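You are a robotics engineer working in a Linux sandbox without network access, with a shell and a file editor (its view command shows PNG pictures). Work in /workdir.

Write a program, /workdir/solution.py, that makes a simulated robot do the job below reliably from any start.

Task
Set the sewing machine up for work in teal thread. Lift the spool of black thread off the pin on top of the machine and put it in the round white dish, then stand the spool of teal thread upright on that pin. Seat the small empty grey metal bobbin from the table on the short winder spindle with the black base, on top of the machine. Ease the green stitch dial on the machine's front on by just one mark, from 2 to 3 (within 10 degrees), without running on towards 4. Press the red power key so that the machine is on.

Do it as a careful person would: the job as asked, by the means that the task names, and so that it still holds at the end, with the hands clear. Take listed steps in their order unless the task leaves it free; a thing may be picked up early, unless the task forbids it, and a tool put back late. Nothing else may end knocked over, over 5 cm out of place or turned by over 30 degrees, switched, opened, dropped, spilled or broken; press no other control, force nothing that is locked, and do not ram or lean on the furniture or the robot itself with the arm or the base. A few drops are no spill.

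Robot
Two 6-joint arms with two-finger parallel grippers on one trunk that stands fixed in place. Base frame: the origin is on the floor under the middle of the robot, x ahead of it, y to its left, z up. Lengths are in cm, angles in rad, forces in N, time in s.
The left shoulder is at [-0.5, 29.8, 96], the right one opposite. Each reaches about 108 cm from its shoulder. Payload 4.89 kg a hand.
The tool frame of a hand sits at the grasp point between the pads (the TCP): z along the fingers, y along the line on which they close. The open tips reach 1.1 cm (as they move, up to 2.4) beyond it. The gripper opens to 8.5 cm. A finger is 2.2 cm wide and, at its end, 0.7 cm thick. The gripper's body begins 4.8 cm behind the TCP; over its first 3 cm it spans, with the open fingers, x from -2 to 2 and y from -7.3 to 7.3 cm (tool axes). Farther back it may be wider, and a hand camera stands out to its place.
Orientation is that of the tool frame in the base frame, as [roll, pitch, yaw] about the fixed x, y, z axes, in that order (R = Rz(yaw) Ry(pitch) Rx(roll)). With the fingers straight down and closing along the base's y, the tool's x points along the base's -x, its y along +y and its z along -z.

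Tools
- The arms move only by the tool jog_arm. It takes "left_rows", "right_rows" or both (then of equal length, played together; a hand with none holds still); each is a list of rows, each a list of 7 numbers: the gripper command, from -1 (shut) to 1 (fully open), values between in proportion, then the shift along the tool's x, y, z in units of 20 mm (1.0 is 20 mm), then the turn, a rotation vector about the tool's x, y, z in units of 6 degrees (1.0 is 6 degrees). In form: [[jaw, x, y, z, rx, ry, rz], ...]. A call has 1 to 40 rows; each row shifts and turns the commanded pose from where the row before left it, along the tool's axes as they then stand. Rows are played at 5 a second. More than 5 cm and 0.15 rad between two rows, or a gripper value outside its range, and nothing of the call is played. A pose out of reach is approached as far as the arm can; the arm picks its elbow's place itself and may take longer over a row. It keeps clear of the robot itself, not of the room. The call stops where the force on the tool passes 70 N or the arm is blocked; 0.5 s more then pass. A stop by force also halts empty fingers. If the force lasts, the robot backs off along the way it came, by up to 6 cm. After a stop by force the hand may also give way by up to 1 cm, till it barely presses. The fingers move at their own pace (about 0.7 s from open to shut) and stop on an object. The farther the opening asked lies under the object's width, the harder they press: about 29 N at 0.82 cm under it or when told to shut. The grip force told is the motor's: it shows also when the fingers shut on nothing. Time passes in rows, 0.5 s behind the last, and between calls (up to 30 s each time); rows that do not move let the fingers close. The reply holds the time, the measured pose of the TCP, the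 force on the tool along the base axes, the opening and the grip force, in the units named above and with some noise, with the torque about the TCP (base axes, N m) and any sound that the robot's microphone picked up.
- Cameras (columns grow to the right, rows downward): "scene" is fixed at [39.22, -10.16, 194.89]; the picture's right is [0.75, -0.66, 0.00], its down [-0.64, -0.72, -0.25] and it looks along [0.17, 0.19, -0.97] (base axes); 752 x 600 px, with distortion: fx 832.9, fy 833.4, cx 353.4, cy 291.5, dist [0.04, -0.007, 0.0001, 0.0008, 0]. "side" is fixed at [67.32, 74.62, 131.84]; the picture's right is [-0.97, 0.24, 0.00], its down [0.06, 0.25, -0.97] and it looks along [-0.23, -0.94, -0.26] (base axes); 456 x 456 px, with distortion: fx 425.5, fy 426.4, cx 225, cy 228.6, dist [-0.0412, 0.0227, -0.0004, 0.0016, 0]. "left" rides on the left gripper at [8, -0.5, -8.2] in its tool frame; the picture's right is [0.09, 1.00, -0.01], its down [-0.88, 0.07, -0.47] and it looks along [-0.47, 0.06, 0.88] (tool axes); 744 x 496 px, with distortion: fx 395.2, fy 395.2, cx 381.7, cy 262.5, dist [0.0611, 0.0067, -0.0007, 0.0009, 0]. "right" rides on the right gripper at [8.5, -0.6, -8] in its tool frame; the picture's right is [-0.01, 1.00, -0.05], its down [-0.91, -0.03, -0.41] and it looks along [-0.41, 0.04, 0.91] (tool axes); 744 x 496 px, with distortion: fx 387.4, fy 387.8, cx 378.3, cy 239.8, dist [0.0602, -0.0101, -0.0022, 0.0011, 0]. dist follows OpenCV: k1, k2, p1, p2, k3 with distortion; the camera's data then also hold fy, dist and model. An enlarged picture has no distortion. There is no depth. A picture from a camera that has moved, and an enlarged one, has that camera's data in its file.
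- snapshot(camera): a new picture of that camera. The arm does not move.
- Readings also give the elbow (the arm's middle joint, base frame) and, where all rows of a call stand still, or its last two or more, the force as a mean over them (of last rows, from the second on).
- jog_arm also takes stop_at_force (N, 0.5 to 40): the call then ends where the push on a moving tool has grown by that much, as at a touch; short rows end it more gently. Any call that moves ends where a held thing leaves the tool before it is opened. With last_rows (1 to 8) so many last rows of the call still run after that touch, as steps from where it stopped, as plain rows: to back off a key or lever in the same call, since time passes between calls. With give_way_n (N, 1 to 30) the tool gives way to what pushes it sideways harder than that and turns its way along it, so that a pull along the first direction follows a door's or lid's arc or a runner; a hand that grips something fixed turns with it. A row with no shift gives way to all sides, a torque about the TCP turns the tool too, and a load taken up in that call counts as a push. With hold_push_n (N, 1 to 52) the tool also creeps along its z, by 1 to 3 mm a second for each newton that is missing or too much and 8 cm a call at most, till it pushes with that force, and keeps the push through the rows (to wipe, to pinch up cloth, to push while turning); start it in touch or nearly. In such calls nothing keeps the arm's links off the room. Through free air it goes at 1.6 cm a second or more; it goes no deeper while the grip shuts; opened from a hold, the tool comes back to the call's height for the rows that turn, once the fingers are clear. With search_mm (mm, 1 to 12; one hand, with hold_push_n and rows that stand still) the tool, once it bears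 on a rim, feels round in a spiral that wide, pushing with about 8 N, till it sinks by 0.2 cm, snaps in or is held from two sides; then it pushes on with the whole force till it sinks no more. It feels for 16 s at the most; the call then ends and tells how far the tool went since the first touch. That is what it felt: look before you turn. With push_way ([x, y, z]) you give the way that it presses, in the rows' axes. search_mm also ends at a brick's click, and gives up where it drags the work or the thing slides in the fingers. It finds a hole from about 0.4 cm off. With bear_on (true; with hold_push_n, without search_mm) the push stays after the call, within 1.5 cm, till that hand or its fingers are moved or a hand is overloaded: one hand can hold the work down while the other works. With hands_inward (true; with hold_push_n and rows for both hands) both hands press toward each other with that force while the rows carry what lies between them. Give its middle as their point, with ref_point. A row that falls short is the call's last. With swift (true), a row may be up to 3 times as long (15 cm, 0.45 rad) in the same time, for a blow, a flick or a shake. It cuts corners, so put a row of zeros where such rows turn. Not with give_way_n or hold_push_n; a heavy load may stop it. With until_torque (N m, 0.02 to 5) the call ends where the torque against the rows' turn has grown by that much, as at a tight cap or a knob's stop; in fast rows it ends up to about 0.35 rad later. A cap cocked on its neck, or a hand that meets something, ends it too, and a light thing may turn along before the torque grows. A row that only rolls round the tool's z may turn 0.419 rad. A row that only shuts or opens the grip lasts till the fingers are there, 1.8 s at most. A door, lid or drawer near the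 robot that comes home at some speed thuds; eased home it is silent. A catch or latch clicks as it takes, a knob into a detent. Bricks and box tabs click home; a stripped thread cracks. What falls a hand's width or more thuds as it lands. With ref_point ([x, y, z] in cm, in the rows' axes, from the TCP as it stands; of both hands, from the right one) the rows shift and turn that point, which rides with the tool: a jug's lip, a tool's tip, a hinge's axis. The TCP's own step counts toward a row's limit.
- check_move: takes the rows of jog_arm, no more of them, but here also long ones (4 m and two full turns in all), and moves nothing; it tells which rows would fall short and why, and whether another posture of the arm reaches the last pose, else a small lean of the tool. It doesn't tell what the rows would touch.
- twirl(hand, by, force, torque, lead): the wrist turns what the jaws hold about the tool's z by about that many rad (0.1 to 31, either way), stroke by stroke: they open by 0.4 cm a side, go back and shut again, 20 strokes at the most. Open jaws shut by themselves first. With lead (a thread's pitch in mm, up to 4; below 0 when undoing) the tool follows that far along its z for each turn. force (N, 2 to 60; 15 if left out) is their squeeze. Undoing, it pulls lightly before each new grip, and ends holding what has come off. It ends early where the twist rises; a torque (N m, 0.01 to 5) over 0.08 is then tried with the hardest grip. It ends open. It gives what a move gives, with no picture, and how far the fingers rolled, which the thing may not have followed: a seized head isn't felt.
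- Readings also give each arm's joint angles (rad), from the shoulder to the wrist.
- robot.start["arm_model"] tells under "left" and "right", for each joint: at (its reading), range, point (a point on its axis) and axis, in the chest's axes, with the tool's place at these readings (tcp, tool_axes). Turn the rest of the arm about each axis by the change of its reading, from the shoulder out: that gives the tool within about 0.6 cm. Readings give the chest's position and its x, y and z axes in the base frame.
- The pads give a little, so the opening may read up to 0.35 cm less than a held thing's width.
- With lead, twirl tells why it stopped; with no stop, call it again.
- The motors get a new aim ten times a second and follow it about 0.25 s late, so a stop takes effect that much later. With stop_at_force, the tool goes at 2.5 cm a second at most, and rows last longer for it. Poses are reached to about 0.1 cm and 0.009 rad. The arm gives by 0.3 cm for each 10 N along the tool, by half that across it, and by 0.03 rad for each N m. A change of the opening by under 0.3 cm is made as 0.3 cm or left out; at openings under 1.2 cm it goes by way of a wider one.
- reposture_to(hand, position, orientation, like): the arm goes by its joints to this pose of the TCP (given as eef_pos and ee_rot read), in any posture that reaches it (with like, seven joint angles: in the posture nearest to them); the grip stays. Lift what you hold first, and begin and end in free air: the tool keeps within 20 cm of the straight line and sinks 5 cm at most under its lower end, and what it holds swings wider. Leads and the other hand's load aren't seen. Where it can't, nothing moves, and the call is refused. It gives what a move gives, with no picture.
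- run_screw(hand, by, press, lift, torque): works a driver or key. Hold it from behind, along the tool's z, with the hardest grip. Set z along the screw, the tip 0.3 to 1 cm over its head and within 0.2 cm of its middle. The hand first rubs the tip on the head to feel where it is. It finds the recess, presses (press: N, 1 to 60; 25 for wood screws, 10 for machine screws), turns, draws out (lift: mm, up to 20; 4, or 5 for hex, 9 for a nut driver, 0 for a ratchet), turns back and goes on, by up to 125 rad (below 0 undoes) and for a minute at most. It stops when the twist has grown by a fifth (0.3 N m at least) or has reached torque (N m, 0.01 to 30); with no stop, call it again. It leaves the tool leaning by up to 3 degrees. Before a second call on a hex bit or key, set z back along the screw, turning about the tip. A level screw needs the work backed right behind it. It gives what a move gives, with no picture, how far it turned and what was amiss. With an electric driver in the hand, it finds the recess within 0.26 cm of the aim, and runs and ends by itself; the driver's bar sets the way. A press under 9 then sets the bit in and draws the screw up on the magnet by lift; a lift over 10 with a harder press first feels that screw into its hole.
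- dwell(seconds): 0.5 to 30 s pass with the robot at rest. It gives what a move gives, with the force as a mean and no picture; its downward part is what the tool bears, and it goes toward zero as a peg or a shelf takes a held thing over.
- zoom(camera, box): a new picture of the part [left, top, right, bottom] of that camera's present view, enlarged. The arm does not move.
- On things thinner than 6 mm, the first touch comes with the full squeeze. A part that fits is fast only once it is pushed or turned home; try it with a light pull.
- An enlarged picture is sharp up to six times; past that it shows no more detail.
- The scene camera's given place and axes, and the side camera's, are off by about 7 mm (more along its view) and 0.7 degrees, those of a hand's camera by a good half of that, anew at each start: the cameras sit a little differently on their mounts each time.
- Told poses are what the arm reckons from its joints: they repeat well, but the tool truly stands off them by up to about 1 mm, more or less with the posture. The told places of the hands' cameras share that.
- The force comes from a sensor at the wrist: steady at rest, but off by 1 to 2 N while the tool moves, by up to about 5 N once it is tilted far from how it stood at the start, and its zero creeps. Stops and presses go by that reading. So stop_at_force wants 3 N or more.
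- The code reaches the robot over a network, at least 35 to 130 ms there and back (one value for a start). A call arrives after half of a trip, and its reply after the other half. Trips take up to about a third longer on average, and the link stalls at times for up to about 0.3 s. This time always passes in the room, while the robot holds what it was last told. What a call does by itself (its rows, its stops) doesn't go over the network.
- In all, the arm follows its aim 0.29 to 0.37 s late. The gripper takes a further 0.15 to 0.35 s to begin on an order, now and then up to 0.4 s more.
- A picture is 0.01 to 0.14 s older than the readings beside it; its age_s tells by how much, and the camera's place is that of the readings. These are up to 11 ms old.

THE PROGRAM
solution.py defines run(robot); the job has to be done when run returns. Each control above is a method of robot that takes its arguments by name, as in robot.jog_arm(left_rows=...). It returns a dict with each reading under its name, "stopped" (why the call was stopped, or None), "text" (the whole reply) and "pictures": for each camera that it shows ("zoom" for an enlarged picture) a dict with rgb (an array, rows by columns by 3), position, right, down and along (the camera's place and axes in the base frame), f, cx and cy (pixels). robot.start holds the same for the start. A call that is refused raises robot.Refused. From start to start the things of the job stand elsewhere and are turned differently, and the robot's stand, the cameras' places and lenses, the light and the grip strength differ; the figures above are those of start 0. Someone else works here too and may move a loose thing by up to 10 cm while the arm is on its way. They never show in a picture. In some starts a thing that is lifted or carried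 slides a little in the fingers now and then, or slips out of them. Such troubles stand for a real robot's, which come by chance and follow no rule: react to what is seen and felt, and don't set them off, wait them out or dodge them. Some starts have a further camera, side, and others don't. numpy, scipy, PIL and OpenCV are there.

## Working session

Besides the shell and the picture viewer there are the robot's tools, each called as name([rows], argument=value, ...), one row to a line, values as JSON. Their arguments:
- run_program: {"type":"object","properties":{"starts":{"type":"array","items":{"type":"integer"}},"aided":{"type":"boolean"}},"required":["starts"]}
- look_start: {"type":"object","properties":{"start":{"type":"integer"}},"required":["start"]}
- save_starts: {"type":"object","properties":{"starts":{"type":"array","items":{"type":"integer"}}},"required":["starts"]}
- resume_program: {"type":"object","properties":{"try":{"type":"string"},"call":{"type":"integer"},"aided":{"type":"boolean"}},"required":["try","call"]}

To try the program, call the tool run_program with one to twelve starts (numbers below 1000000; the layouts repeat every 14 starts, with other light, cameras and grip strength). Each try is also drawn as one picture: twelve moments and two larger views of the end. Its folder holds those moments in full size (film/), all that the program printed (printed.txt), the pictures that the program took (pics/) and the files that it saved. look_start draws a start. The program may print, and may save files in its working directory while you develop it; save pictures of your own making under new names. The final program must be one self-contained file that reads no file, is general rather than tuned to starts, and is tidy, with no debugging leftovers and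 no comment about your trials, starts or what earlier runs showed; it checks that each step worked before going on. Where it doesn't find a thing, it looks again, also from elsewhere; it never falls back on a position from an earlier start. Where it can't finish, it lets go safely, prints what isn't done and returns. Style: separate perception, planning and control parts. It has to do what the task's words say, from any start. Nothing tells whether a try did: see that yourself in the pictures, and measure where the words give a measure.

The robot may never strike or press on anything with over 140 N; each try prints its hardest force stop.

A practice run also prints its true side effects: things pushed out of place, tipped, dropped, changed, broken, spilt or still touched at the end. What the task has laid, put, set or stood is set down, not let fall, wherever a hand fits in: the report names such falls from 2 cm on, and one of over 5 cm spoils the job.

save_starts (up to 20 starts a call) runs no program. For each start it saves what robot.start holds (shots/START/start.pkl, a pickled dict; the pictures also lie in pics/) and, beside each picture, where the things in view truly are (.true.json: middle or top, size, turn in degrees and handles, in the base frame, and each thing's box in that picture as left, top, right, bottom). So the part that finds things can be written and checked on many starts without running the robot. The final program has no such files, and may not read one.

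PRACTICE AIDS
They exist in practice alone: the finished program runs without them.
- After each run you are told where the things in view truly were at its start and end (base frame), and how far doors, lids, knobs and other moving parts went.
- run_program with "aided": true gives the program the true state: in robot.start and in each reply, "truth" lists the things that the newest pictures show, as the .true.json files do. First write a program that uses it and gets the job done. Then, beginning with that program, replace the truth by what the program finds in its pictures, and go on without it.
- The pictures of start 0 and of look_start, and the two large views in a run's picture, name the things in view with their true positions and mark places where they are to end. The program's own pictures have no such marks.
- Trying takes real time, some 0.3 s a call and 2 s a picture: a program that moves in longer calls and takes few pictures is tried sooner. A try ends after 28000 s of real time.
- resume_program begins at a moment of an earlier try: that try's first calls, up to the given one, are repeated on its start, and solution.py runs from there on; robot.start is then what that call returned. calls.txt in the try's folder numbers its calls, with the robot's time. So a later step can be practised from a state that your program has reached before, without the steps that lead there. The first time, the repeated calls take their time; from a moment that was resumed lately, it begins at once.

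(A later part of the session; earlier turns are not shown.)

```bash
cd /workdir && cat src/12_find.py src/14_cams.py
```

```text
# =============================================================================
# Perception: the things of the job
# =============================================================================

@dataclass(frozen=True, eq=False)
class Thing:
    """How a thing looks, the room that it takes, and how high it bears what is put on it."""
    name: str
    shape: Shape
    bulk: Drum
    colour: str = ""
    floor: float = 0.0


def reel(name, colour, radius, height, flange, core, bore):
    """Two flanges on a core, with the origin in the middle."""
    half = height / 2
    drums = (Drum(radius, -half, flange - half), Drum(core, flange - half, half - flange),
             Drum(radius, half - flange, half))
    return Thing(name, Shape(drums, bore), Drum(radius, -half, half), colour)


SPOOL = dict(radius=1.54, height=5.0, flange=0.3, core=1.41, bore=0.41)
BLACK_SPOOL = reel("black spool", "dark", **SPOOL)
TEAL_SPOOL = reel("teal spool", "teal", **SPOOL)
BOBBIN = reel("bobbin", "", radius=1.02, height=1.15, flange=0.125, core=0.43, bore=0.31)
DISH = Thing("dish", Shape((Drum(6.0, 3.6, 3.6),)), Drum(6.3, 0, 3.8), "light", floor=0.7)
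WINDER = Thing("winder spindle", Shape((Drum(1.185, -0.43, 0),)), Drum(1.2, 0, 1.7))
PIN = Thing("spool pin", Shape((Drum(1.68, -0.15, 0),)), Drum(1.2, 0, 5.0))
DIAL = Thing("stitch dial", Shape((Drum(2.4, 0.1, 0.6),)), Drum(2.5, 0, 2.02))
POWER_KEY = Thing("power key", Shape((Drum(0.92, 0, 0.58),)), Drum(1.0, 0, 0.65), "red")

# The machine's frame: the origin lies where the winder spindle leaves its base,
# x points from the front to the back, y toward the needle and z up.
FACING_FRONT = turn(Y, -90 * DEG)
MACHINE_PARTS = {WINDER: np.eye(4),
                 PIN: shift((2.5, 8.0, 0.17)),
                 DIAL: shift((-6.3, -0.2, -6.64)) @ FACING_FRONT,
                 POWER_KEY: shift((-6.3, -3.3, -15.24)) @ FACING_FRONT}
TABLE = Box((-50, -35, -30), (30, 60, -27.43))
MACHINE_BODY = (Box((-8.5, -6.5, -30), (8.5, 32.5, -20.1)),    # bed
                Box((-6.3, -6.3, -21), (6.3, 5.3, -0.45)),     # pillar
                Box((-4.6, 5.3, -8.5), (4.9, 20.5, 0.0)),      # arm
                Box((-5.4, 20.3, -14.0), (5.6, 29.5, 0.5)),    # head
                Box((-3.6, -9.1, -9.9), (4.2, -6.3, -2.0)))    # handwheel
DIAL_FACE, DIAL_RIDGE = 1.1, 0.8  # how far the face stands out, and how thick the ridge on it is
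DIAL_MARKS = {1: -90 * DEG, 2: -30 * DEG, 3: 30 * DEG, 4: 90 * DEG}  # clockwise from the top


class Scene:
    """What is known of the work place: the poses and the measured shapes of its things."""

    def __init__(self):
        self.machine = None
        self.poses = {}
        self.shapes = {}
        self.hints = {}  # where to look first for things whose poses are no longer known

    def place_machine(self, pose):
        self.machine = pose
        self.poses.update({part: pose @ place for part, place in MACHINE_PARTS.items()})

    def screens(self):
        return [(self.machine, box) for box in MACHINE_BODY if self.machine is not None]

    def shape(self, thing):
        return self.shapes.get(thing, thing.shape)

    def seat(self, thing, holder):
        """The pose of a reel that stands in the dish, on the pin or on the spindle."""
        return raised(shift(origin(self.poses[holder])), holder.floor - self.shape(thing).low)

    def is_seated(self, thing, holder):
        pose = self.poses[thing]
        x, y, z = origin(pose - self.seat(thing, holder))
        play, slack = (2.0, 0.5) if holder is DISH else (0.3, 0.15)
        return np.hypot(x, y) < play and abs(z) < slack and abs(pose[2, 2]) > np.cos(10 * DEG)

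    def lose(self, thing, point):
        """Forget a thing's pose, but note the spot under the point where it last was."""
        spot = apply(inverse(self.machine), point)
        tops = [box.high[2] for box in MACHINE_BODY
                if box.high[2] < spot[2] and distance_to(box, np.append(spot[:2], box.high[2])) <= 0]
        self.hints[thing] = apply(self.machine, (*spot[:2], max(tops, default=TABLE.high[2]) + 1))
        self.poses.pop(thing, None)

    def holder_of(self, thing):
        """The dish, pin or spindle that a reel is in or on, if any."""
        for holder in (PIN, WINDER, DISH):
            if holder in self.poses:
                middle = origin(inverse(self.poses[holder]) @ self.poses[thing])
                if distance_to(holder.bulk, middle) < 0.7:
                    return holder
        return None


def colour_classes(rgb, white):
    """How well colours fit each name, from 0 to 1, given the picture's white."""
    red, green, blue = np.moveaxis((rgb + 3) / (white + 3), -1, 0)
    level = (red + green + blue) / 3
    cool, leafy = (green - red) / (green + red), (green - blue) / (green + blue)
    return {"light": ramp(level, 0.45, 0.65) * ramp(abs(cool), 0.09, 0.05),
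            "dark": ramp(level, 0.42, 0.28) * ramp(abs(cool), 0.3, 0.2),
            "green": ramp(cool, 0.04, 0.1) * ramp(leafy, -0.04, -0.01) * ramp(level, 0.2, 0.3),
            "teal": ramp(cool, 0.15, 0.3) * ramp(abs(leafy), 0.25, 0.15),
            "red": ramp(cool, -0.12, -0.25)}


def share_of(view, colour, points):
    """The share of the points that have a colour; a half where none of them shows."""
    points = points[view.shows(points)]
    return colour_classes(view.colours(points), view.white)[colour].mean() if len(points) else 0.5


def machine_swatches():
    """Patches of the machine's surface as (colour, points, outward normal, weight)."""
    return [("green", grid((-4.2, 0, 4.2), (21.3, 25, 28.7), [0.4]), Z, 2),
            ("green", grid([-5.2], (21.5, 28.5), (-12.5, -7, -1.5)), -X, 1),
            ("green", grid((-1, 0.3, 1.6), [-7.6], [-2.3]), Z, 1),
            ("green", grid([-7.3], (-1.4, 1), (-7.8, -5.4)), -X, 1),
            ("light", grid((-3, 0, 3), (13, 19), [0]), Z, 1),
            ("light", grid((-4.5, 4.5), (-4.5, 3.5), [-0.45]), Z, 1),
            ("light", grid([-6.3], (-4, 3.5), (-12.5, -2.5)), -X, 1),
            ("light", grid([-4.6], (8, 19), (-7, -1.5)), -X, 1),
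            ("light", ring(2.2 * X - 0.45 * Z, 8), Z, 1),
            ("dark", ring(0.75 * X, 6), Z, 2),
            ("red", grid([-6.9], [-3.3], [-15.2]), -X, 1)]


def find_machine(views):
    """The machine's rough pose: the one for which its colours match the pictures best."""
    maps = [colour_classes(view.rgb, view.white) for view in views]
    by_chance = {"light": 0.9, "dark": 0.3, "green": 0.3, "red": 0.1}

    def poses_of(states):
        return shift(states[..., :3]) @ turn(Z, states[..., 3]) @ shift(-9 * Y)

    def score(states, softness):
        poses, total = poses_of(states), np.zeros(len(states))
        for view, classes in zip(views, maps):
            sigma = softness * view.scale(states[:, :3].mean(0))
            soft = {name: blur(classes[name] - by_chance[name], min(sigma, 20)) for name in by_chance}
            for colour, points, normal, weight in machine_swatches():
                placed = points @ poses[:, :3, :3].swapaxes(1, 2) + origin(poses)[:, None]
                facing = np.sum(poses[:, :3, :3] @ normal * unit(view.eye - placed[:, 0]), 1)
                match = sample(soft[colour], view.project(placed)).mean(1)
                total += weight * ramp(facing, 0, 0.2) * match
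        return total

    states = grid(np.arange(40, 100, 3), span(45, 3), np.arange(90, 123, 3), span(36, 9) * DEG)
    for step in (1.5, 0.8, 0.4):
        best = states[np.argsort(-score(states, step))[:int(150 * step)]]
        states = (best[:, None] + grid(*[span(step, step)] * 4) * (1, 1, 1, 3 * DEG)).reshape(-1, 4)
        states = np.unique(states.round(4), axis=0)
    return poses_of(states[score(states, 0.3).argmax()])


def machine_through(winder, pin):
    """The machine's pose from the place of its winder and a point on its spool pin."""
    return shift(winder) @ turn(Z, angle_about(Z, origin(MACHINE_PARTS[PIN]), pin - winder))


def resting_spots(machine, middle, reach, step):
    """Spots on the table and on the machine within reach of a point, patch by patch."""
    around = apply(inverse(machine), middle) * (1, 1, 0) + grid(span(reach, step), span(reach, step), [0])
    for top in (TABLE, *MACHINE_BODY[:-1]):
        spots = around + top.high[2] * Z
        spots = spots[distance_to(top, spots) < 1e-6]
        spots = spots[np.all([distance_to(box, spots + 0.1 * Z) > 0 for box in MACHINE_BODY], 0)]
        patches = np.floor(spots[:, :2] / 8) @ (1000, 1)
        for patch in np.unique(patches):
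            yield apply(machine, spots[patches == patch])


def resting_poses(thing, lying):
    """The ways in which a thing rests on a spot; a dish's pose is stretched to its size."""
    if thing is DISH:
        return [np.diag([size, size, size, 1]) for size in 1 + span(0.15, 0.05)]
    if lying:
        return list(shift(thing.shape.radius * Z) @ turn(Z, np.arange(0, 180, 12) * DEG) @ FACING_FRONT)
    return [shift(-thing.shape.low * Z)]


def refine_resting(view, thing, pose, reach):
    """Fit a thing that rests on a level top."""
    def place(values):
        if thing is DISH:
            return shift((*values[:2], 0)) @ pose @ np.diag([1 + values[2]] * 3 + [1])
        return shift((*values[:2], 0)) @ pose @ turn(pose[2, :3], values[2])
    return refine(view, thing.shape, place, (1, 1, 0.3), reach)


def likeness(view, thing, pose):
    """How well the colours round a pose suit a loose thing, from 0 to 1."""
    shape, eye = thing.shape, apply(inverse(pose), view.eye)
    fit = ramp(share_of(view, "light", origin(pose) + ring((shape.radius + 2) * X, 16)), 0.0, 0.3)
    if thing is DISH:
        inside = np.vstack([ring(part * shape.radius * X + shape.high * Z, 12) for part in (0.5, 0.8)])
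        return fit * ramp(share_of(view, thing.colour, apply(pose, inside)), 0.3, 0.7)
    face, core = np.sign(eye[2]) * shape.high * Z, shape.drums[1]
    thread = core.radius * unit(eye * (1, 1, 0)) + np.outer(np.linspace(-0.7, 0.7, 15), face)
    thread = thread[~hidden_by_drum(thread, eye, shape.drums[2 if eye[2] > 0 else 0])]
    pixels = view.project(apply(pose, thread))
    if thing.colour and len(pixels) and np.linalg.norm(pixels[0] - pixels[-1]) > 3:
        return fit * (0.2 + 0.8 * ramp(share_of(view, thing.colour, apply(pose, thread)), 0.05, 0.5))
    hole, flange = (np.median(view.colours(apply(pose, ring(radius * X + face, 8))))
                    for radius in (0.3 * shape.bore, 0.65 * shape.radius))
    hollow = ramp(hole / (flange + 1), 0.95, 0.8) if abs(unit(eye - face)[2]) > 0.5 else 1
    return fit * (0.6 + 0.4 * hollow) * (0.8 if thing.colour else 1)


def find_resting(view, thing, machine, middle, reach, lying=False):
    """Candidates for a loose thing within reach of a point, the likeliest first."""
    step, fits = min(thing.shape.radius / 5, 0.3), []
    for spots in resting_spots(machine, middle, reach, step):
        if not view.shows(spots[::7] + Z).any():
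            continue
        centre = spots.mean(0)
        poses = [shift(centre) @ pose for pose in resting_poses(thing, lying)]
        for start in search(view, thing.shape, poses, spots - centre, step, keep=2, least=0.2):
            fit = refine_resting(view, thing, start, 1.5 * step)
            fits.append(fit._replace(quality=fit.quality * likeness(view, thing, fit.pose)))
    fits.sort(key=lambda fit: -fit.quality)
    return [fit for i, fit in enumerate(fits)
            if all(np.linalg.norm(origin(fit.pose - other.pose)) > 1.5 for other in fits[:i])]


def pointer_angle(view, dial):
    """Where the white line on the dial's ridge points, clockwise from the top."""
    angles = span(180, 1) * DEG
    strip = grid((1.2, 1.4, 1.6, 1.8, 2.0), (-0.26, 0, 0.26), [DIAL.bulk.high])
    red = view.colours(np.array([apply(pose, strip) for pose in dial @ turn(Z, -angles)]))[..., 0]
    left, line, right = np.moveaxis(red.reshape(len(angles), -1, 3), 2, 0)
    contrast = np.median((line - np.maximum(left, right)) / (line + 10), 1)
    if contrast.max() < 0.1:
        raise Trouble("the dial's pointer does not show")
    peak = angles[contrast.argmax()]
    weights = np.maximum(contrast - contrast.max() / 2, 0) * (abs(angles - peak) < 10 * DEG)
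    return np.average(angles, weights=weights)


def lamp_glow(view, machine):
    """How bright the bed is by the needle, where the machine's lamp shines, against its other end."""
    def brightness(along):
        spots = grid((-5, -3.5, -2), along, [MACHINE_BODY[0].high[2]])
        return np.median(view.colours(apply(machine, spots)))
    return brightness((17.5, 19, 20.5)) / (brightness((7, 8, 9)) + 1)


class Cameras:
    """Takes the pictures; those of the working hand come with its corrected camera pose."""

    SHARPEST_ZOOM = 6

    def __init__(self, robot, arm, scene):
        self.robot, self.arm, self.scene = robot, arm, scene
        self.first = View(robot.start["pictures"][arm.side])
        self.mount = inverse(arm.pose) @ self.first.pose
        self.correction = np.eye(4)

    def hand_view(self, picture):
        fingers = [(self.arm.pose, box) for box in finger_boxes(self.arm.width)]
        return View(picture, self.correction, self.scene.screens() + fingers)

    def other(self, camera):
        picture = self.robot.snapshot(camera=camera)["pictures"][camera]
        return View(picture, screens=self.scene.screens())

    def wide(self):
        return self.hand_view(self.robot.snapshot(camera=self.arm.side)["pictures"][self.arm.side])

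    def close_up(self, point, radius):
        """An enlarged picture of a ball round a point."""
        size = self.first.size
        local = apply(inverse(self.arm.pose @ self.mount @ self.correction), point)
        rim = self.first.project(apply(self.first.pose, local + ring(radius * X, 8)))
        part = np.clip(1.15 * max(np.ptp(rim, axis=0) / size), 1 / self.SHARPEST_ZOOM, 1)
        corner = np.clip(rim.mean(0) - part * size / 2, 0, (1 - part) * size)
        box = [int(value) for value in (*corner, *(corner + part * size))]
        return self.hand_view(self.robot.zoom(camera=self.arm.side, box=box)["pictures"]["zoom"])

    def measure(self, thing, poses, reach, lean=1e-5):
        """Fit a thing in a close-up, within reach of any of the poses."""
        shape = self.scene.shape(thing)
        view = self.close_up(origin(poses[0]), np.hypot(shape.radius, shape.high) + reach)
        return locate(view, shape, poses, reach, lean)
```

```bash
cd /workdir && cat src/20_kin.py src/22_plan.py src/30_arm.py
```

```text
# =============================================================================
# Planning: the arms
# =============================================================================

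class Kinematics:
    """One arm: a pan joint, three parallel joints and a wrist with two crossing axes."""

    LIMIT_MARGIN = 0.08
    LEAST_BEND = 0.35  # keeps the elbow and the wrist away from their straight postures

    def __init__(self, model, chest):
        self.used = [i for i, axis in enumerate(model["axis"]) if any(axis)]
        self.limits = np.array(model["range"], float)[self.used]
        self.points = apply(chest, np.array(model["point"])[self.used])
        self.axes = unit(np.array(model["axis"])[self.used] @ chest[:3, :3].T)
        tool = chest @ pose_from_axes(model["tcp"], *model["tool_axes"])
        to_zero = self.links(-np.array(model["at"])[self.used])
        self.points = np.array([apply(link, point) for link, point in zip(to_zero, self.points)])
        self.axes = np.array([link[:3, :3] @ axis for link, axis in zip(to_zero, self.axes)])
        self.tool = to_zero[-1] @ tool
        # The last joint's point is moved to where the wrist's two axes cross.
        self.points[5] += self.axes[5] * ((self.points[4] - self.points[5]) @ self.axes[5])

    def joint(self, index, angle):
        point = self.points[index]
        return shift(point) @ turn(self.axes[index], angle) @ shift(-point)

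    def links(self, angles):
        """How each link has moved from the zero posture."""
        steps = (self.joint(i, angles[..., i]) for i in range(6))
        return list(itertools.accumulate(steps, np.matmul))

    def forward(self, angles):
        return self.links(angles)[-1] @ self.tool

    def solve(self, tools):
        """Joint angles (elbow up) for an array of tool poses; NaN where out of reach."""
        points, axes = self.points, self.axes
        across = axes[1]
        moved = tools @ inverse(self.tool)
        wrist = moved[:, :3, :3] @ points[5] + origin(moved) - points[0]
        sine = (points[5] - points[0]) @ across / np.linalg.norm(np.cross(axes[0], wrist), axis=1)
        ahead = np.sign(np.cross(across, axes[0]) @ X)
        pan = wrap(angle_about(axes[0], across, wrist) + ahead * np.arccos(np.clip(sine, -1, 1)))

        moved = self.joint(0, -pan) @ moved
        roll_axis = moved[:, :3, :3] @ axes[5]
        swing = np.arccos(np.clip(roll_axis @ across * np.sign(axes[5] @ across), -1, 1))
        pitch = angle_about(across, turn(axes[4], swing)[:, :3, :3] @ axes[5], roll_axis)
        rest = turn(axes[4], -swing) @ turn(across, -pitch) @ moved
        roll = angle_about(axes[5], axes[4], rest[:, :3, :3] @ axes[4])

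        moved = moved @ self.joint(5, -roll) @ self.joint(4, -swing)
        in_plane = np.eye(3) - np.outer(across, across)
        reach = (moved[:, :3, :3] @ points[3] + origin(moved) - points[1]) @ in_plane
        upper, fore = (points[2] - points[1]) @ in_plane, (points[3] - points[2]) @ in_plane
        cosine = (np.sum(reach ** 2, 1) - upper @ upper - fore @ fore) / (2 * upper @ fore)
        elbow = np.arccos(np.clip(cosine, -1, 1))
        lift = angle_about(across, upper + turn(axes[2], elbow)[:, :3, :3] @ fore, reach)
        nod = (pitch - lift - elbow * np.sign(axes[2] @ across)) * np.sign(axes[3] @ across)

        angles = np.column_stack([pan, lift, elbow, wrap(nod, self.limits[3].mean()), swing, roll])
        inside = np.minimum(angles - self.limits[:, 0], self.limits[:, 1] - angles).min(1)
        bend = np.minimum(elbow, np.minimum(swing, np.pi - swing))
        angles[(inside < self.LIMIT_MARGIN) | (bend < self.LEAST_BEND) | (abs(sine) > 0.75)] = np.nan
        return angles

    def spheres(self, angles):
        """Spheres that cover the forearm and the wrist: centres for each posture, and radii."""
        links = self.links(angles)
        elbow, first, second, third = (
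            links[i][:, :3, :3] @ self.points[i] + origin(links[i]) for i in range(2, 6))
        tubes = [(elbow, first, np.linspace(0.2, 1.0, 9)),
                 (first, second, np.linspace(-0.17, 1.0, 5)),
                 (second, third, np.linspace(-0.22, 0.7, 4))]
        centres = np.stack([a + part * (b - a) for a, b, parts in tubes for part in parts], 1)
        return centres, np.full(centres.shape[1], 4.6)


# =============================================================================
# Planning: keeping clear, and choosing views, grasps and ways
# =============================================================================

FULL_OPENING = 8.5
FINGER_SIDE = 1.1  # half of a finger's width
HOVER = 7.5        # the height over a grasp or a seat from which the hand goes straight down
BACK_OF_TABLE = Box((24, -60, -30), (60, 80, -8))  # kept out of, in the machine's frame

# How a reel is held by its top flange: the opening before the grasp, the fingers' best
# tilt from the reel's axis, and places for the flange's middle between the pads, best first.
Handling = namedtuple("Handling", "opening tilt pinches")
SPOOL_HANDLING = Handling(5.0, 30 * DEG, ((-0.2, 0, 1.0), (-0.2, 0, 1.6)))
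HANDLING = {BLACK_SPOOL: SPOOL_HANDLING, TEAL_SPOOL: SPOOL_HANDLING,
            BOBBIN: Handling(3.6, 15 * DEG, ((0.2, 0, 1.75), (0.4, 0, 1.85), (-0.3, 0, 2.05)))}


def tip_reach(opening):
    """How far the fingertips reach beyond the tool point."""
    return 2.4 - 1.3 * (max(opening, 0) / FULL_OPENING) ** 2.7


def finger_boxes(opening):
    """Boxes round the two fingers and their linkage, in the tool's frame."""
    tip, pad, side = tip_reach(opening) + 0.05, opening / 2 - 0.03, FINGER_SIDE + 0.05
    return [Box((-side, pad, -5), (side, pad + 1.5, tip)), Box((-side, -pad - 1.5, -5), (side, -pad, tip)),
            Box((-1.9, -7, -10), (1.9, 7, tip - 4.2))]


def finger_spheres(opening):
    """Rows of x, y, z and radius that cover the fingers, in the tool's frame."""
    tip, pad = tip_reach(opening), opening / 2
    one = np.vstack([grid((-FINGER_SIDE, FINGER_SIDE), (pad, pad + 0.7), [tip], [0]),
                     grid((-0.4, 0.4), [pad + 0.7], tip - np.array([1.3, 2.4, 3.5]), [0.7])])
    return np.vstack([one, one * (1, -1, 1, 1)])


def hand_spheres(opening, camera):
    """Rows of x, y, z and radius that cover the hand behind the fingers, with its camera."""
    tip, pad = tip_reach(opening), opening / 2
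    one = np.array([(0, pad + 1.9, tip - 5.1, 1.4), (0, 4.3 + 0.22 * pad, -6.4 - 0.56 * pad, 1.6),
                    (0, 2.2, -7.2, 2.3), (0, 2.2, -9.5, 2.3)])
    fittings = [(-3.8, 0, -10.3, 2.1), (5.5, 0, -10.5, 1.7), (*apply(camera, -1.2 * Z), 2.0)]
    return np.vstack([one, one * (1, -1, 1, 1), fittings, grid([0], [0], np.linspace(-13.5, -26, 5), [4.1])])


def pointing(azimuth, tilt):
    """The orientation(s) with the fingers tilted from straight down toward an azimuth."""
    return turn(Z, azimuth) @ turn(Y, np.pi - tilt)


def rest_pose(side, height):
    """A hand's place aside of the work, from which its camera overlooks the table."""
    outward = 1 if side == "left" else -1
    return shift((36, 44 * outward, height)) @ pointing(-55 * DEG * outward, 25 * DEG)


def aligned(tool, grip, seat):
    """The pose nearest to a tool pose in which the reel that it grips stands on a seat."""
    upright = turn(np.cross((tool @ grip)[:3, 2], Z)) @ tool
    return shift(origin(seat) - origin(upright @ grip)) @ upright


Choice = namedtuple("Choice", "cost tool")


def required(choice, purpose):
    if np.isinf(choice.cost):
        raise Trouble(f"the hand cannot get to {purpose}")
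    return choice.tool


class Planner:
    """Chooses poses and ways for one arm that keep it clear of what the scene holds."""

    JOINT_LEVERS = np.array([60, 60, 40, 25, 25, 12])  # about how far each joint moves the hand

    def __init__(self, kinematics, camera, scene, rest, other_rest):
        self.kinematics, self.camera, self.scene, self.rest = kinematics, camera, scene, rest
        self.other_hand = (other_rest, Box((-10, -15, -35), (15, 15, 3)))

    def room(self, centres, radii, without):
        """For each posture, how far its spheres stay from all solids but the named things."""
        scene = self.scene
        solids = [(scene.machine, box) for box in (TABLE, BACK_OF_TABLE, *MACHINE_BODY)]
        solids += [(pose, thing.bulk) for thing, pose in scene.poses.items() if thing not in without]
        return np.min([distance_to(solid, apply(inverse(pose), centres)) - radii
                       for pose, solid in solids + [self.other_hand]], axis=(0, 2))

    def clearances(self, angles, opening, without=(), load=()):
        """For each posture, the room round the fingers with their load, and round the rest."""
        def placed(spheres):
            return spheres[:, :3] @ tools[:, :3, :3].swapaxes(1, 2) + origin(tools)[:, None], spheres[:, 3]

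        tools = self.kinematics.forward(angles)
        fingers = placed(np.vstack([finger_spheres(opening), *load]))
        hand, arm = placed(hand_spheres(opening, self.camera)), self.kinematics.spheres(angles)
        apart = np.linalg.norm(origin(tools @ self.camera)[:, None] - arm[0], axis=2) - arm[1]
        bulk = np.minimum(self.room(*hand, without), self.room(*arm, without))
        return self.room(*fingers, without), np.minimum(bulk, apart.min(1) - 2)

    def costs(self, tools, opening, without=()):
        """How crowded and strained each pose is; infinite where it cannot be taken."""
        angles = self.kinematics.solve(tools)
        fingers, bulk = self.clearances(np.nan_to_num(angles), opening, without)
        _, _, elbow, _, swing, roll = angles.T
        strain = 2 * (swing - np.pi / 2) ** 2 + 0.2 * roll ** 2 + 8 * np.maximum(0.9 - elbow, 0) ** 2
        cost = strain + 0.5 * np.maximum(4.5 - bulk, 0) ** 2
        return np.where(np.isfinite(cost) & (fingers > 0.08) & (bulk > 0.8), cost, np.inf)

    @staticmethod
    def cheapest(tools, costs):
        return Choice(costs.min(), tools[costs.argmin()])

    def view_pose(self, point, way, distance, opening):
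        """A pose from which the hand's camera looks at a point, about along a way."""
        azimuths, tilts = grid(span(180, 15), np.arange(-20, 70, 10)).T * DEG
        tools = shift(point) @ pointing(azimuths, tilts) @ shift(-apply(self.camera, distance * Z))
        eyes = origin(tools @ self.camera)
        costs = self.costs(tools, opening) + 60 * (1 - unit(point - eyes) @ way)
        fingers, _ = self.clearances(np.nan_to_num(self.kinematics.solve(tools)), opening)
        costs[(fingers < 3) | hidden_by_screens(eyes, point, self.scene.screens())] = np.inf
        return self.cheapest(tools, costs)

    def holding_pose(self, thing, grip, pose, holder=None):
        """The best pose of the hand that has a reel, held with a grip, at a pose."""
        tools = pose @ turn(Z, span(180, 10) * DEG) @ inverse(grip)
        opening, without = HANDLING[thing].opening, (thing, holder)
        costs = sum(self.costs(raised(tools, height), opening, without) for height in (0, HOVER))
        return self.cheapest(tools, costs + 100 * abs(tools[:, 2, 1]))

    def grasp(self, thing, target):
        """A grasp of a reel with which it can be lifted and then stood on a target."""
        handling, flange = HANDLING[thing], self.scene.shape(thing).drums[-1]
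        pose, seat = self.scene.poses[thing], self.scene.seat(thing, target)
        ends = [end for end in (pose, pose @ turn(X, np.pi)) if end[2, 2] > -0.5]
        holder, choices = self.scene.holder_of(thing), []
        for tilt, (rank, pinch) in itertools.product(np.arange(0, 60, 5) * DEG, enumerate(handling.pinches)):
            grip = shift(pinch) @ turn(Y, tilt - np.pi) @ shift(-(flange.low + flange.high) / 2 * Z)
            cost = self.holding_pose(thing, grip, seat, target).cost + 4 * rank
            cost += 30 * (tilt - handling.tilt) ** 2
            takes = (self.holding_pose(thing, grip, end, holder) for end in ends if np.isfinite(cost))
            choices += [Choice(cost + take.cost, take.tool) for take in takes]
        return min(choices, key=lambda choice: choice.cost, default=Choice(np.inf, None))

    def dial_grasp(self, first, last, opening):
        """The hand's pose on the dial's ridge, in the dial's own frame, for a turn between angles."""
        leans = np.arange(0, 35, 5) * DEG
        tips = shift(np.outer(DIAL_FACE + FINGER_SIDE * np.sin(leans), Z))
        grasps = tips @ turn(Y, np.pi + leans) @ shift(-tip_reach(DIAL_RIDGE) * Z)
        costs = sum(self.costs(self.scene.poses[DIAL] @ turn(Z, -angle) @ grasps, opening, [DIAL])
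                    for angle in np.linspace(first, last, 3))
        return self.cheapest(grasps, costs + 30 * leans ** 2)

    def key_press(self):
        """The pose in which the upper edge of the shut fingertips touches the power key."""
        face = apply(self.scene.poses[POWER_KEY], POWER_KEY.bulk.high * Z)
        tilts = np.arange(40, 75, 5) * DEG
        ahead = angle_about(Z, X, self.scene.machine[:3, 0])
        tools = shift(face) @ pointing(ahead, tilts) @ shift(FINGER_SIDE * X - tip_reach(0) * Z)
        return self.cheapest(tools, self.costs(tools, 0, [POWER_KEY]) + 30 * (tilts - 60 * DEG) ** 2)

    def route(self, angles, goal, opening, load=()):
        """Postures that lead from the present one to a pose, well clear of everything."""
        start, shoulder = self.kinematics.forward(angles), self.kinematics.points[0]
        stops = [goal, self.rest]
        for end, (up, back) in itertools.product((start, goal), ((6, 0), (16, 0), (28, 0), (8, 10), (24, 12), (40, 15))):
            stops.append(shift(up * Z + back * unit((shoulder - origin(end)) * (1, 1, 0))) @ end)
        nodes = np.vstack([angles, self.kinematics.solve(np.array(stops))])
        if np.isnan(nodes[1, 0]):
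            raise Trouble("a pose lies out of reach")
        nodes = nodes[np.isfinite(nodes[:, 0])]
        least = min(1.5, np.min(self.clearances(nodes[:2], opening, load=load)) - 0.3)
        costs = np.zeros((len(nodes), len(nodes)))
        for first, second in itertools.combinations(range(len(nodes)), 2):
            length = np.linalg.norm((nodes[first] - nodes[second]) * self.JOINT_LEVERS)
            postures = np.linspace(nodes[first], nodes[second], int(length / 2) + 2)
            room = np.minimum(*self.clearances(postures, opening, load=load))
            if room.min() > least:
                costs[first, second] = 3 + length * (1 + np.mean(np.maximum(5 - room, 0) ** 2))
        total, before = dijkstra(costs, directed=False, indices=1, return_predecessors=True)
        if np.isinf(total[0]):
            raise Trouble("there is no clear way for the arm")
        order = [0]
        while order[-1] != 1:
            order.append(before[order[-1]])
        return nodes[order]


# =============================================================================
# Control: one arm
# =============================================================================

FAST, STEADY, SLOW, CREEP = 4.0, 1.5, 0.4, 0.1  # cm to a row
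TOUCH, LIGHT, FIRM = 5.0, 10.0, 30.0             # N


class Arm:
    """Moves one hand through poses and keeps its latest readings."""

    ROWS_IN_A_CALL = 40
    ROW_SHIFT, ROW_TURN = 2.0, 6 * DEG  # the units of a row
    FASTEST_TURN = 0.125
    GIVE = 0.017  # cm by which the hand yields to a sideways push of one newton

    def __init__(self, robot, side):
        self.robot, self.side = robot, side
        chest = pose_from_axes(robot.start["chest position"], *robot.start["chest axes"])
        self.kinematics = Kinematics(robot.start["arm_model"][side], chest)
        self.read(robot.start)
        self.opening = min(self.width, FULL_OPENING)

    def read(self, reply):
        roll, pitch, yaw = reply[f"{self.side}_ee_rot"]
        self.pose = shift(reply[f"{self.side}_eef_pos"]) @ turn(Z, yaw) @ turn(Y, pitch) @ turn(X, roll)
        self.angles = np.array(reply[f"{self.side}_joint angles"])[self.kinematics.used]
        self.force = np.array(reply[f"{self.side}_force"], float)
        self.width = reply[f"{self.side}_grip_width"]
        self.clicked = "click" in str(reply.get("heard"))

    def row(self, step):
        motion = (*origin(step) / self.ROW_SHIFT, *turn_vector(step) / self.ROW_TURN)
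        return [float(value) for value in (2 * self.opening / FULL_OPENING - 1, *motion)]

    def follow(self, poses, **options):
        """Go through the poses, one to a row. False if the arm was stopped on the way."""
        rows = [self.row(inverse(first) @ second) for first, second in zip([self.pose, *poses], poses)]
        for first in range(0, len(rows), self.ROWS_IN_A_CALL):
            options[f"{self.side}_rows"] = rows[first:first + self.ROWS_IN_A_CALL]
            try:
                reply = self.robot.jog_arm(**options)
            except self.robot.Refused as refusal:
                raise Trouble(f"a move was refused ({refusal})") from refusal
            self.read(reply)
            if reply["stopped"]:
                return False
        return True

    def steps(self, start, goal, pace, turn_pace=FASTEST_TURN):
        distance, angle = gap(start, goal)
        count = int(max(distance / pace, angle / turn_pace)) + 1
        return [between(start, goal, (i + 1) / count) for i in range(count)]

    def move(self, goal, pace=STEADY, turn_pace=FASTEST_TURN):
        """Go straight to a pose and come to rest."""
        if not self.follow(self.steps(self.pose, goal, pace, turn_pace) + [goal]):
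            raise Trouble("a move was stopped")

    def nudge(self, offset):
        self.move(shift(offset) @ self.pose)

    def feel(self, goal, pace=SLOW, force=TOUCH):
        """Go straight toward a pose, but stop at a touch. True if there was one."""
        return not self.follow(self.steps(self.pose, goal, pace), stop_at_force=force)

    def sweep(self, postures, goal):
        """Go by the joints from posture to posture, and come to rest at the goal."""
        poses = []
        for first, second in zip(postures, postures[1:]):
            probes = self.kinematics.forward(np.linspace(first, second, 21))
            distance, angle = 20 * np.max([gap(*pair) for pair in zip(probes, probes[1:])], 0)
            count = int(max(distance / FAST, angle / self.FASTEST_TURN)) + 1
            poses.extend(self.kinematics.forward(np.linspace(first, second, count + 1)[1:]))
        if not self.follow(poses + [goal] * 2) or gap(self.pose, goal)[0] > 2:
            raise Trouble("the arm was held up on its way")

    def set_opening(self, opening):
        if opening != self.opening:
            self.opening = opening
            self.follow([self.pose] * 2)
```

```bash
cd /workdir && cat src/32_skills.py src/40_job.py
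```

```text
# =============================================================================
# Control: looking round, and handling things
# =============================================================================

class Lookout:
    """Takes the working hand to where it has to go, and looks for things with its camera."""

    # Azimuth, dip and distance of the looks at the machine's top that calibrate the camera.
    CALIBRATION_LOOKS = ((95, 40, 20), (45, 35, 18), (0, 50, 20), (-50, 55, 21), (-105, 65, 22))
    # Places round the machine, in its frame, that the hand looks over for a missing thing.
    SEARCH_PLACES = ((-20, -8), (-20, 22), (0, -14), (15, 2), (15, 26), (0, 42))

    def __init__(self, robot):
        self.scene = Scene()
        self.arm, self.idle_arm = Arm(robot, "right"), Arm(robot, "left")
        self.cameras = Cameras(robot, self.arm, self.scene)
        self.rests = {arm: rest_pose(arm.side, origin(arm.pose)[2]) for arm in (self.arm, self.idle_arm)}
        self.planner = Planner(self.arm.kinematics, self.cameras.mount, self.scene, *self.rests.values())
        self.overview = []
        self.load, self.grip = None, None  # the reel in the hand, and its pose in the tool's frame

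    def travel(self, goal):
        load = []
        if self.load:
            radius, *ends = self.load.bulk
            load = [(*apply(self.grip, end * Z), radius) for end in ends]
        self.arm.sweep(self.planner.route(self.arm.angles, goal, self.arm.width, load), goal)

    def look_at(self, point, azimuth, dip, distance):
        """Aim the camera at a point; the azimuth counts from the machine's front to its back."""
        way = self.scene.machine[:3, :3] @ heading(azimuth, dip)
        self.travel(required(self.planner.view_pose(point, way, distance, self.arm.width), "a place to look from"))

    def look_down_at(self, point, distance):
        """Aim the camera steeply at a point, from the side that the machine does not hide."""
        x, y, _ = apply(inverse(self.scene.machine), point)
        self.look_at(point, np.arctan2(np.clip(y + 15, 0, 25) - y, -x), 62 * DEG, distance)

    def survey(self):
        """Draw both hands aside, find the machine and calibrate the hand's camera on it."""
        for arm, rest in self.rests.items():
            arm.sweep([arm.angles, arm.kinematics.solve(rest[None])[0]], rest)
        self.overview = [self.cameras.other("scene"), self.cameras.wide()]
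        views = self.overview + [self.cameras.other(self.idle_arm.side)]
        for azimuth in (45, 10, 80):
            self.scene.place_machine(find_machine(views))
            self.look_at(apply(self.scene.machine, (1, 4, 2)), azimuth * DEG, 55 * DEG, 30)
            views.append(self.cameras.wide())
            self.scene.place_machine(find_machine(views))
            fits = self.sight_machine_top(reach=2.0)
            if fits:
                return self.calibrate(fits)
        raise Trouble("the sewing machine was not found")

    def sight_machine_top(self, reach):
        """Fits of the winder and of the spool on the pin, if both show."""
        scene = self.scene
        fits = (self.cameras.measure(WINDER, [scene.poses[WINDER]], reach),
                self.cameras.measure(BLACK_SPOOL, [scene.seat(BLACK_SPOOL, PIN)], reach))
        return fits if min(fit.quality for fit in fits) > GOOD_FIT else None

    def calibrate(self, first_fits):
        scene, sightings = self.scene, [first_fits]
        scene.place_machine(machine_through(*(origin(fit.pose) for fit in first_fits)))
        for azimuth, dip, distance in self.CALIBRATION_LOOKS:
            self.look_at(apply(scene.machine, (1, 4, 2)), azimuth * DEG, dip * DEG, distance)
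            sightings.append(self.sight_machine_top(reach=1.5))
        series = list(zip(*filter(None, sightings)))
        self.cameras.correction = camera_correction(series)
        places, sizes, misses = zip(*(triangulate(fits, self.cameras.correction) for fits in series))
        if len(series[0]) < 3 or np.median(np.abs(misses)) > 0.08:
            raise Trouble("the hand's camera could not be calibrated")
        scene.place_machine(machine_through(*places))
        scene.poses[BLACK_SPOOL] = shift(places[1])
        for thing, size in zip((WINDER, BLACK_SPOOL), sizes):
            scene.shapes[thing] = thing.shape.scaled(size)
        for view in self.overview:
            view.screens = scene.screens()

    def spot(self, thing, middle, reach):
        """Look for a loose thing round a point, from where the hand is, and note where it is."""
        view = self.cameras.close_up(middle, reach + thing.shape.radius)
        for lying in (False, True)[:1 if thing is DISH else 2]:
            for fit in find_resting(view, thing, self.scene.machine, middle, reach, lying)[:2]:
                if fit.quality > FAIR_FIT and thing is not DISH:
                    fit = self.cameras.measure(thing, [fit.pose], 1.0, lean=0.2 if lying else 1e-5)
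                if fit.quality > GOOD_FIT:
                    self.scene.poses[thing] = fit.pose
                    return fit
        return None

    def guesses(self, thing):
        """Places where a thing may be: where it was last seen, then what wider views suggest."""
        def suggested(view, middle, reach, lying):
            fits = find_resting(view, thing, machine, middle, reach, lying)
            return [origin(fit.pose) for fit in fits[:2] if fit.quality > FAIR_FIT]

        machine = self.scene.machine
        if thing in self.scene.poses:
            yield origin(self.scene.poses[thing])
        elif thing in self.scene.hints:
            yield self.scene.hints[thing]
        for view in self.overview:
            yield from suggested(view, apply(machine, (-6, 10, 0)), 40, lying=False)
        for place in self.SEARCH_PLACES:
            middle = apply(machine, (*place, TABLE.high[2]))
            try:
                self.look_down_at(middle, 38)
            except Trouble:
                continue
            view = self.cameras.wide()
            for lying in (False, True):
                yield from suggested(view, middle, 20, lying)

    def find(self, thing):
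        """Find a loose thing, and end with the camera on it."""
        for place in self.guesses(thing):
            try:
                self.look_down_at(place, 22 + thing.shape.radius)
            except Trouble:
                continue
            fit = self.spot(thing, place, 13)
            if fit:
                return fit
        raise Trouble(f"the {thing.name} was not found")

    def sight_part(self, part):
        """Measure anew where a part lies on its face of the machine."""
        pose = self.scene.poses[part]
        fit = self.cameras.measure(part, [pose], 0.8)
        if fit.quality < FAIR_FIT:
            raise Trouble(f"the {part.name} does not show")
        eye, normal = origin(fit.camera), pose[:3, 2]
        ray = origin(fit.pose) - eye
        place = eye + ray * ((origin(pose) - eye) @ normal) / (ray @ normal)
        self.scene.poses[part] = shift(place - origin(pose)) @ pose


class Worker(Lookout):
    """The hand's skills. Each looks just before it acts, and feels its way in."""

    def __init__(self, robot):
        super().__init__(robot)
        self.picked_at = None

    @contextmanager
    def leaving_by(self, pose):
        """However the close work in it ends, the hand then goes straight to a clear pose."""
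        try:
            yield
        finally:
            self.arm.move(pose)

    def pick(self, thing, first_fit, target):
        """Lift a reel that has just been found, with a grasp that suits its target."""
        arm, scene, fits = self.arm, self.scene, [first_fit]
        tool = required(self.planner.grasp(thing, target), f"the {thing.name}")
        grip = inverse(tool) @ scene.poses[thing]
        arm.opening = HANDLING[thing].opening
        self.travel(raised(tool, HOVER))
        self.confirm(thing, fits)
        tool = scene.poses[thing] @ inverse(grip)
        with self.leaving_by(raised(tool, HOVER)):
            arm.move(raised(tool, 4))
            if arm.feel(raised(tool, 0.6)):
                raise Trouble(f"the fingers met something by the {thing.name}")
            if arm.feel(tool, 2 * CREEP):
                arm.move(raised(arm.pose, 0.15))
            scene.shapes[thing] = scene.shape(thing).scaled(self.confirm(thing, fits))
            arm.set_opening(0)
            self.load, self.grip = thing, grip if grip[2, 2] < 0 else grip @ turn(X, np.pi)
            self.picked_at = tool
            del scene.poses[thing]
            self.check_load()
        self.check_load()

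    def confirm(self, thing, fits):
        """Add a fit from here to those of a thing that must not have moved; gives its size."""
        pose = self.scene.poses[thing]
        fits.append(self.cameras.measure(thing, [pose], 0.6))
        place, size, misses = triangulate(fits)
        if fits[-1].quality < FAIR_FIT or abs(misses).max() > 0.2:
            raise Trouble(f"the {thing.name} is no longer where it was")
        self.scene.poses[thing] = shift(place - origin(pose)) @ pose
        return size

    def check_load(self):
        """Make sure that the fingers are as far apart as the load is wide, or else open them."""
        thing = self.load
        if thing and abs(self.arm.width + 0.2 - 2 * self.scene.shape(thing).radius) > 0.5:
            self.release()
            self.scene.lose(thing, origin(self.scene.poses[thing]))
            raise Trouble(f"the {thing.name} is not in the fingers")

    def release(self):
        self.scene.poses[self.load] = self.arm.pose @ self.grip
        self.arm.set_opening(HANDLING[self.load].opening)
        self.load = None

    def sight_load(self):
        """Measure how the reel sits in the fingers; it may have slid or swung."""
        self.check_load()
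        pinch = shift(apply(self.grip, self.load.shape.high * Z))
        swings = pinch @ turn(Y, np.array(sorted(span(36, 6), key=abs)) * DEG) @ inverse(pinch)
        fit = self.cameras.measure(self.load, self.arm.pose @ swings @ self.grip, 1.0, lean=0.2)
        if fit.quality < FAIR_FIT:
            raise Trouble(f"the {self.load.name} does not show in the fingers")
        self.grip = inverse(self.arm.pose) @ fit.pose

    def bring_over(self, holder):
        """Carry the load over a holder, and give the hand's pose in which it will sit there."""
        scene = self.scene
        for _ in range(4):
            choice = self.planner.holding_pose(self.load, self.grip, scene.seat(self.load, holder), holder)
            self.travel(raised(required(choice, f"the {holder.name}"), HOVER))
            if holder is not DISH:
                self.sight_part(holder)
            elif not self.spot(DISH, origin(scene.poses[DISH]), 2):
                self.find(DISH)
            self.sight_load()
            seated = aligned(choice.tool, self.grip, scene.seat(self.load, holder))
            distance, angle = gap(raised(seated, HOVER), self.arm.pose)
            if distance < 1 and angle < 6 * DEG:
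                return seated
        raise Trouble(f"the {self.load.name} could not be lined up with the {holder.name}")

    def place(self, holder):
        """Stand the load in the dish or on a pin, let go, and look how it sits."""
        thing, seated = self.load, self.bring_over(holder)
        with self.leaving_by(raised(seated, HOVER)):
            if holder is DISH:
                self.set_down(seated)
            else:
                self.thread_onto(holder, seated)
            self.release()
        fit = self.cameras.measure(thing, [self.scene.poses[thing]], 1.0, lean=0.2)
        if fit.quality < FAIR_FIT or holder is DISH and not self.spot(DISH, origin(fit.pose), 3):
            raise Trouble(f"the {thing.name} does not show where it was put")
        self.scene.poses[thing] = fit.pose

    def set_down(self, seated):
        """Lower the load till it stands."""
        self.arm.move(raised(seated, 4))
        if self.arm.feel(raised(seated, 0.6)):
            raise Trouble(f"the {self.load.name} met something on its way down")
        self.arm.feel(raised(seated, -1.2), CREEP)
        self.check_load()

    def thread_onto(self, part, seated):
        """Lower the load over a pin or spindle, yielding where that pushes it aside, and press it home."""
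        def height():
            return origin(arm.pose - seated)[2]

        arm, length = self.arm, part.bulk.high
        arm.move(raised(seated, length + 0.5))
        arm.move(raised(seated, length + 0.15))
        free = arm.force
        for _ in range(30):
            push, depth = arm.force - free, length - height()
            if depth > 1.0:
                break
            if push[2] > (FIRM if depth > 0.4 else LIGHT):
                raise Trouble(f"the {self.load.name} caught on the {part.name}")
            aside = push * (1, 1, 0)
            arm.nudge(arm.GIVE * np.clip(np.linalg.norm(aside) - 0.7, 0, 5) * unit(aside) - CREEP * Z)
        arm.feel(raised(arm.pose, 0.5 - height()), SLOW, LIGHT)
        for force in (LIGHT, FIRM):
            if height() > 0.15:
                arm.feel(raised(arm.pose, -1.5 - height()), CREEP, force)
        self.check_load()

    def read_dial(self):
        """Look at the dial from the front, and tell where it points."""
        self.look_at(apply(self.scene.poses[DIAL], Z), 0, 5 * DEG, 19)
        self.sight_part(DIAL)
        dial = self.scene.poses[DIAL]
        return pointer_angle(self.cameras.close_up(origin(dial), 3.5), dial)

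    def turn_dial(self, first, last):
        """Pinch the dial's ridge and ease it from one angle to another."""
        def pose_at(angle, distance):
            return self.scene.poses[DIAL] @ turn(Z, -angle) @ raised(grasp, distance)

        arm = self.arm
        arm.opening = opening = 2.2
        grasp = required(self.planner.dial_grasp(first, last, opening), "the dial")
        self.travel(pose_at(first, 5))
        try:
            arm.move(pose_at(first, 1.5))
            arm.feel(pose_at(first, -0.2), 1.5 * CREEP)
            distance = origin(inverse(self.scene.poses[DIAL]) @ arm.pose - grasp)[2] + 0.2
            if distance > 0.6:
                raise Trouble("the fingers did not pass the dial's ridge")
            arm.move(pose_at(first, distance))
            arm.set_opening(0)
            if abs(arm.width - DIAL_RIDGE) > 0.4:
                raise Trouble("the fingers missed the dial's ridge")
            arm.move(pose_at(last, distance), turn_pace=3 * DEG)
        finally:
            arm.set_opening(opening)
            arm.move(shift(5 * self.scene.poses[DIAL][:3, 2]) @ arm.pose)

    def read_lamp(self):
        """Look at the machine's front, and tell how much the bed glows by the needle."""
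        self.look_at(apply(self.scene.machine, (-8, 7, -17)), 15 * DEG, 30 * DEG, 28)
        return lamp_glow(self.cameras.wide(), self.scene.machine)

    def press_key(self, force):
        """Push the power key with the shut fingertips, up to a force. True if it clicked."""
        arm = self.arm
        arm.opening = 0
        self.sight_part(POWER_KEY)
        touching = required(self.planner.key_press(), "the power key")
        outward = self.scene.poses[POWER_KEY][:3, 2]
        self.travel(shift(4 * outward) @ touching)
        with self.leaving_by(arm.pose):
            arm.move(shift(0.7 * outward) @ touching)
            arm.feel(shift(-(0.7 + 0.04 * force) * outward) @ touching, CREEP, force)
            return arm.clicked

    def withdraw(self):
        """Put back what the hand may still hold, and take the hand aside."""
        if self.load:
            with suppress(Trouble):
                self.travel(raised(self.picked_at, HOVER))
            with suppress(Trouble), self.leaving_by(self.arm.pose):
                self.arm.feel(raised(self.arm.pose, -50))
                self.release()
        with suppress(Trouble):
            self.travel(self.rests[self.arm])


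# =============================================================================
# The job
# =============================================================================

GOES_AT_A_STEP = 8


def stand_reel(worker, thing, holder):
    if not worker.load:
        if holder is DISH:
            worker.find(DISH)
        fit = worker.find(thing)
        if worker.scene.is_seated(thing, holder):
            return
        worker.pick(thing, fit, holder)
    worker.place(holder)
    if not worker.scene.is_seated(thing, holder):
        raise Trouble(f"the {thing.name} does not sit right")


def set_dial(worker, mark):
    tolerance = 4 * DEG
    angle = worker.read_dial()
    if abs(angle - DIAL_MARKS[mark]) > tolerance:
        worker.turn_dial(angle, DIAL_MARKS[mark])
        if abs(worker.read_dial() - DIAL_MARKS[mark]) > tolerance:
            raise Trouble(f"the dial does not point at {mark}")


def switch_on(worker):
    """Press the key, each time more firmly, till the machine's lamp lights."""
    clear_change = 1.06
    glow = worker.read_lamp()
    for force in (8, 16, 28, 42):
        clicked = worker.press_key(force)
        before, glow = glow, worker.read_lamp()
        if glow > (before / clear_change if clicked else before * clear_change):
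            return
    raise Trouble("the machine did not come on")


def persist(worker, step):
    """Repeat a step, from whatever state the last go left, till its own check passes."""
    for remaining in reversed(range(GOES_AT_A_STEP)):
        try:
            return step()
        except Trouble as trouble:
            with suppress(Trouble):
                worker.check_load()
            if not remaining:
                raise
            print(f"Trying again: {trouble}.")


def run(robot):
    worker = Worker(robot)
    steps = {"find the machine": worker.survey,
             "put the black spool in the dish": partial(stand_reel, worker, BLACK_SPOOL, DISH),
             "stand the teal spool on the pin": partial(stand_reel, worker, TEAL_SPOOL, PIN),
             "seat the bobbin on the winder": partial(stand_reel, worker, BOBBIN, WINDER),
             "turn the stitch dial to 3": partial(set_dial, worker, 3),
             "switch the machine on": partial(switch_on, worker)}
    try:
        for name in list(steps):
            persist(worker, steps[name])
            del steps[name]
        print("The machine is set up and on.")
    except Trouble as trouble:
        print(f"Giving up: {trouble}. Not done: {'; '.join(steps)}.")
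    worker.withdraw()
```

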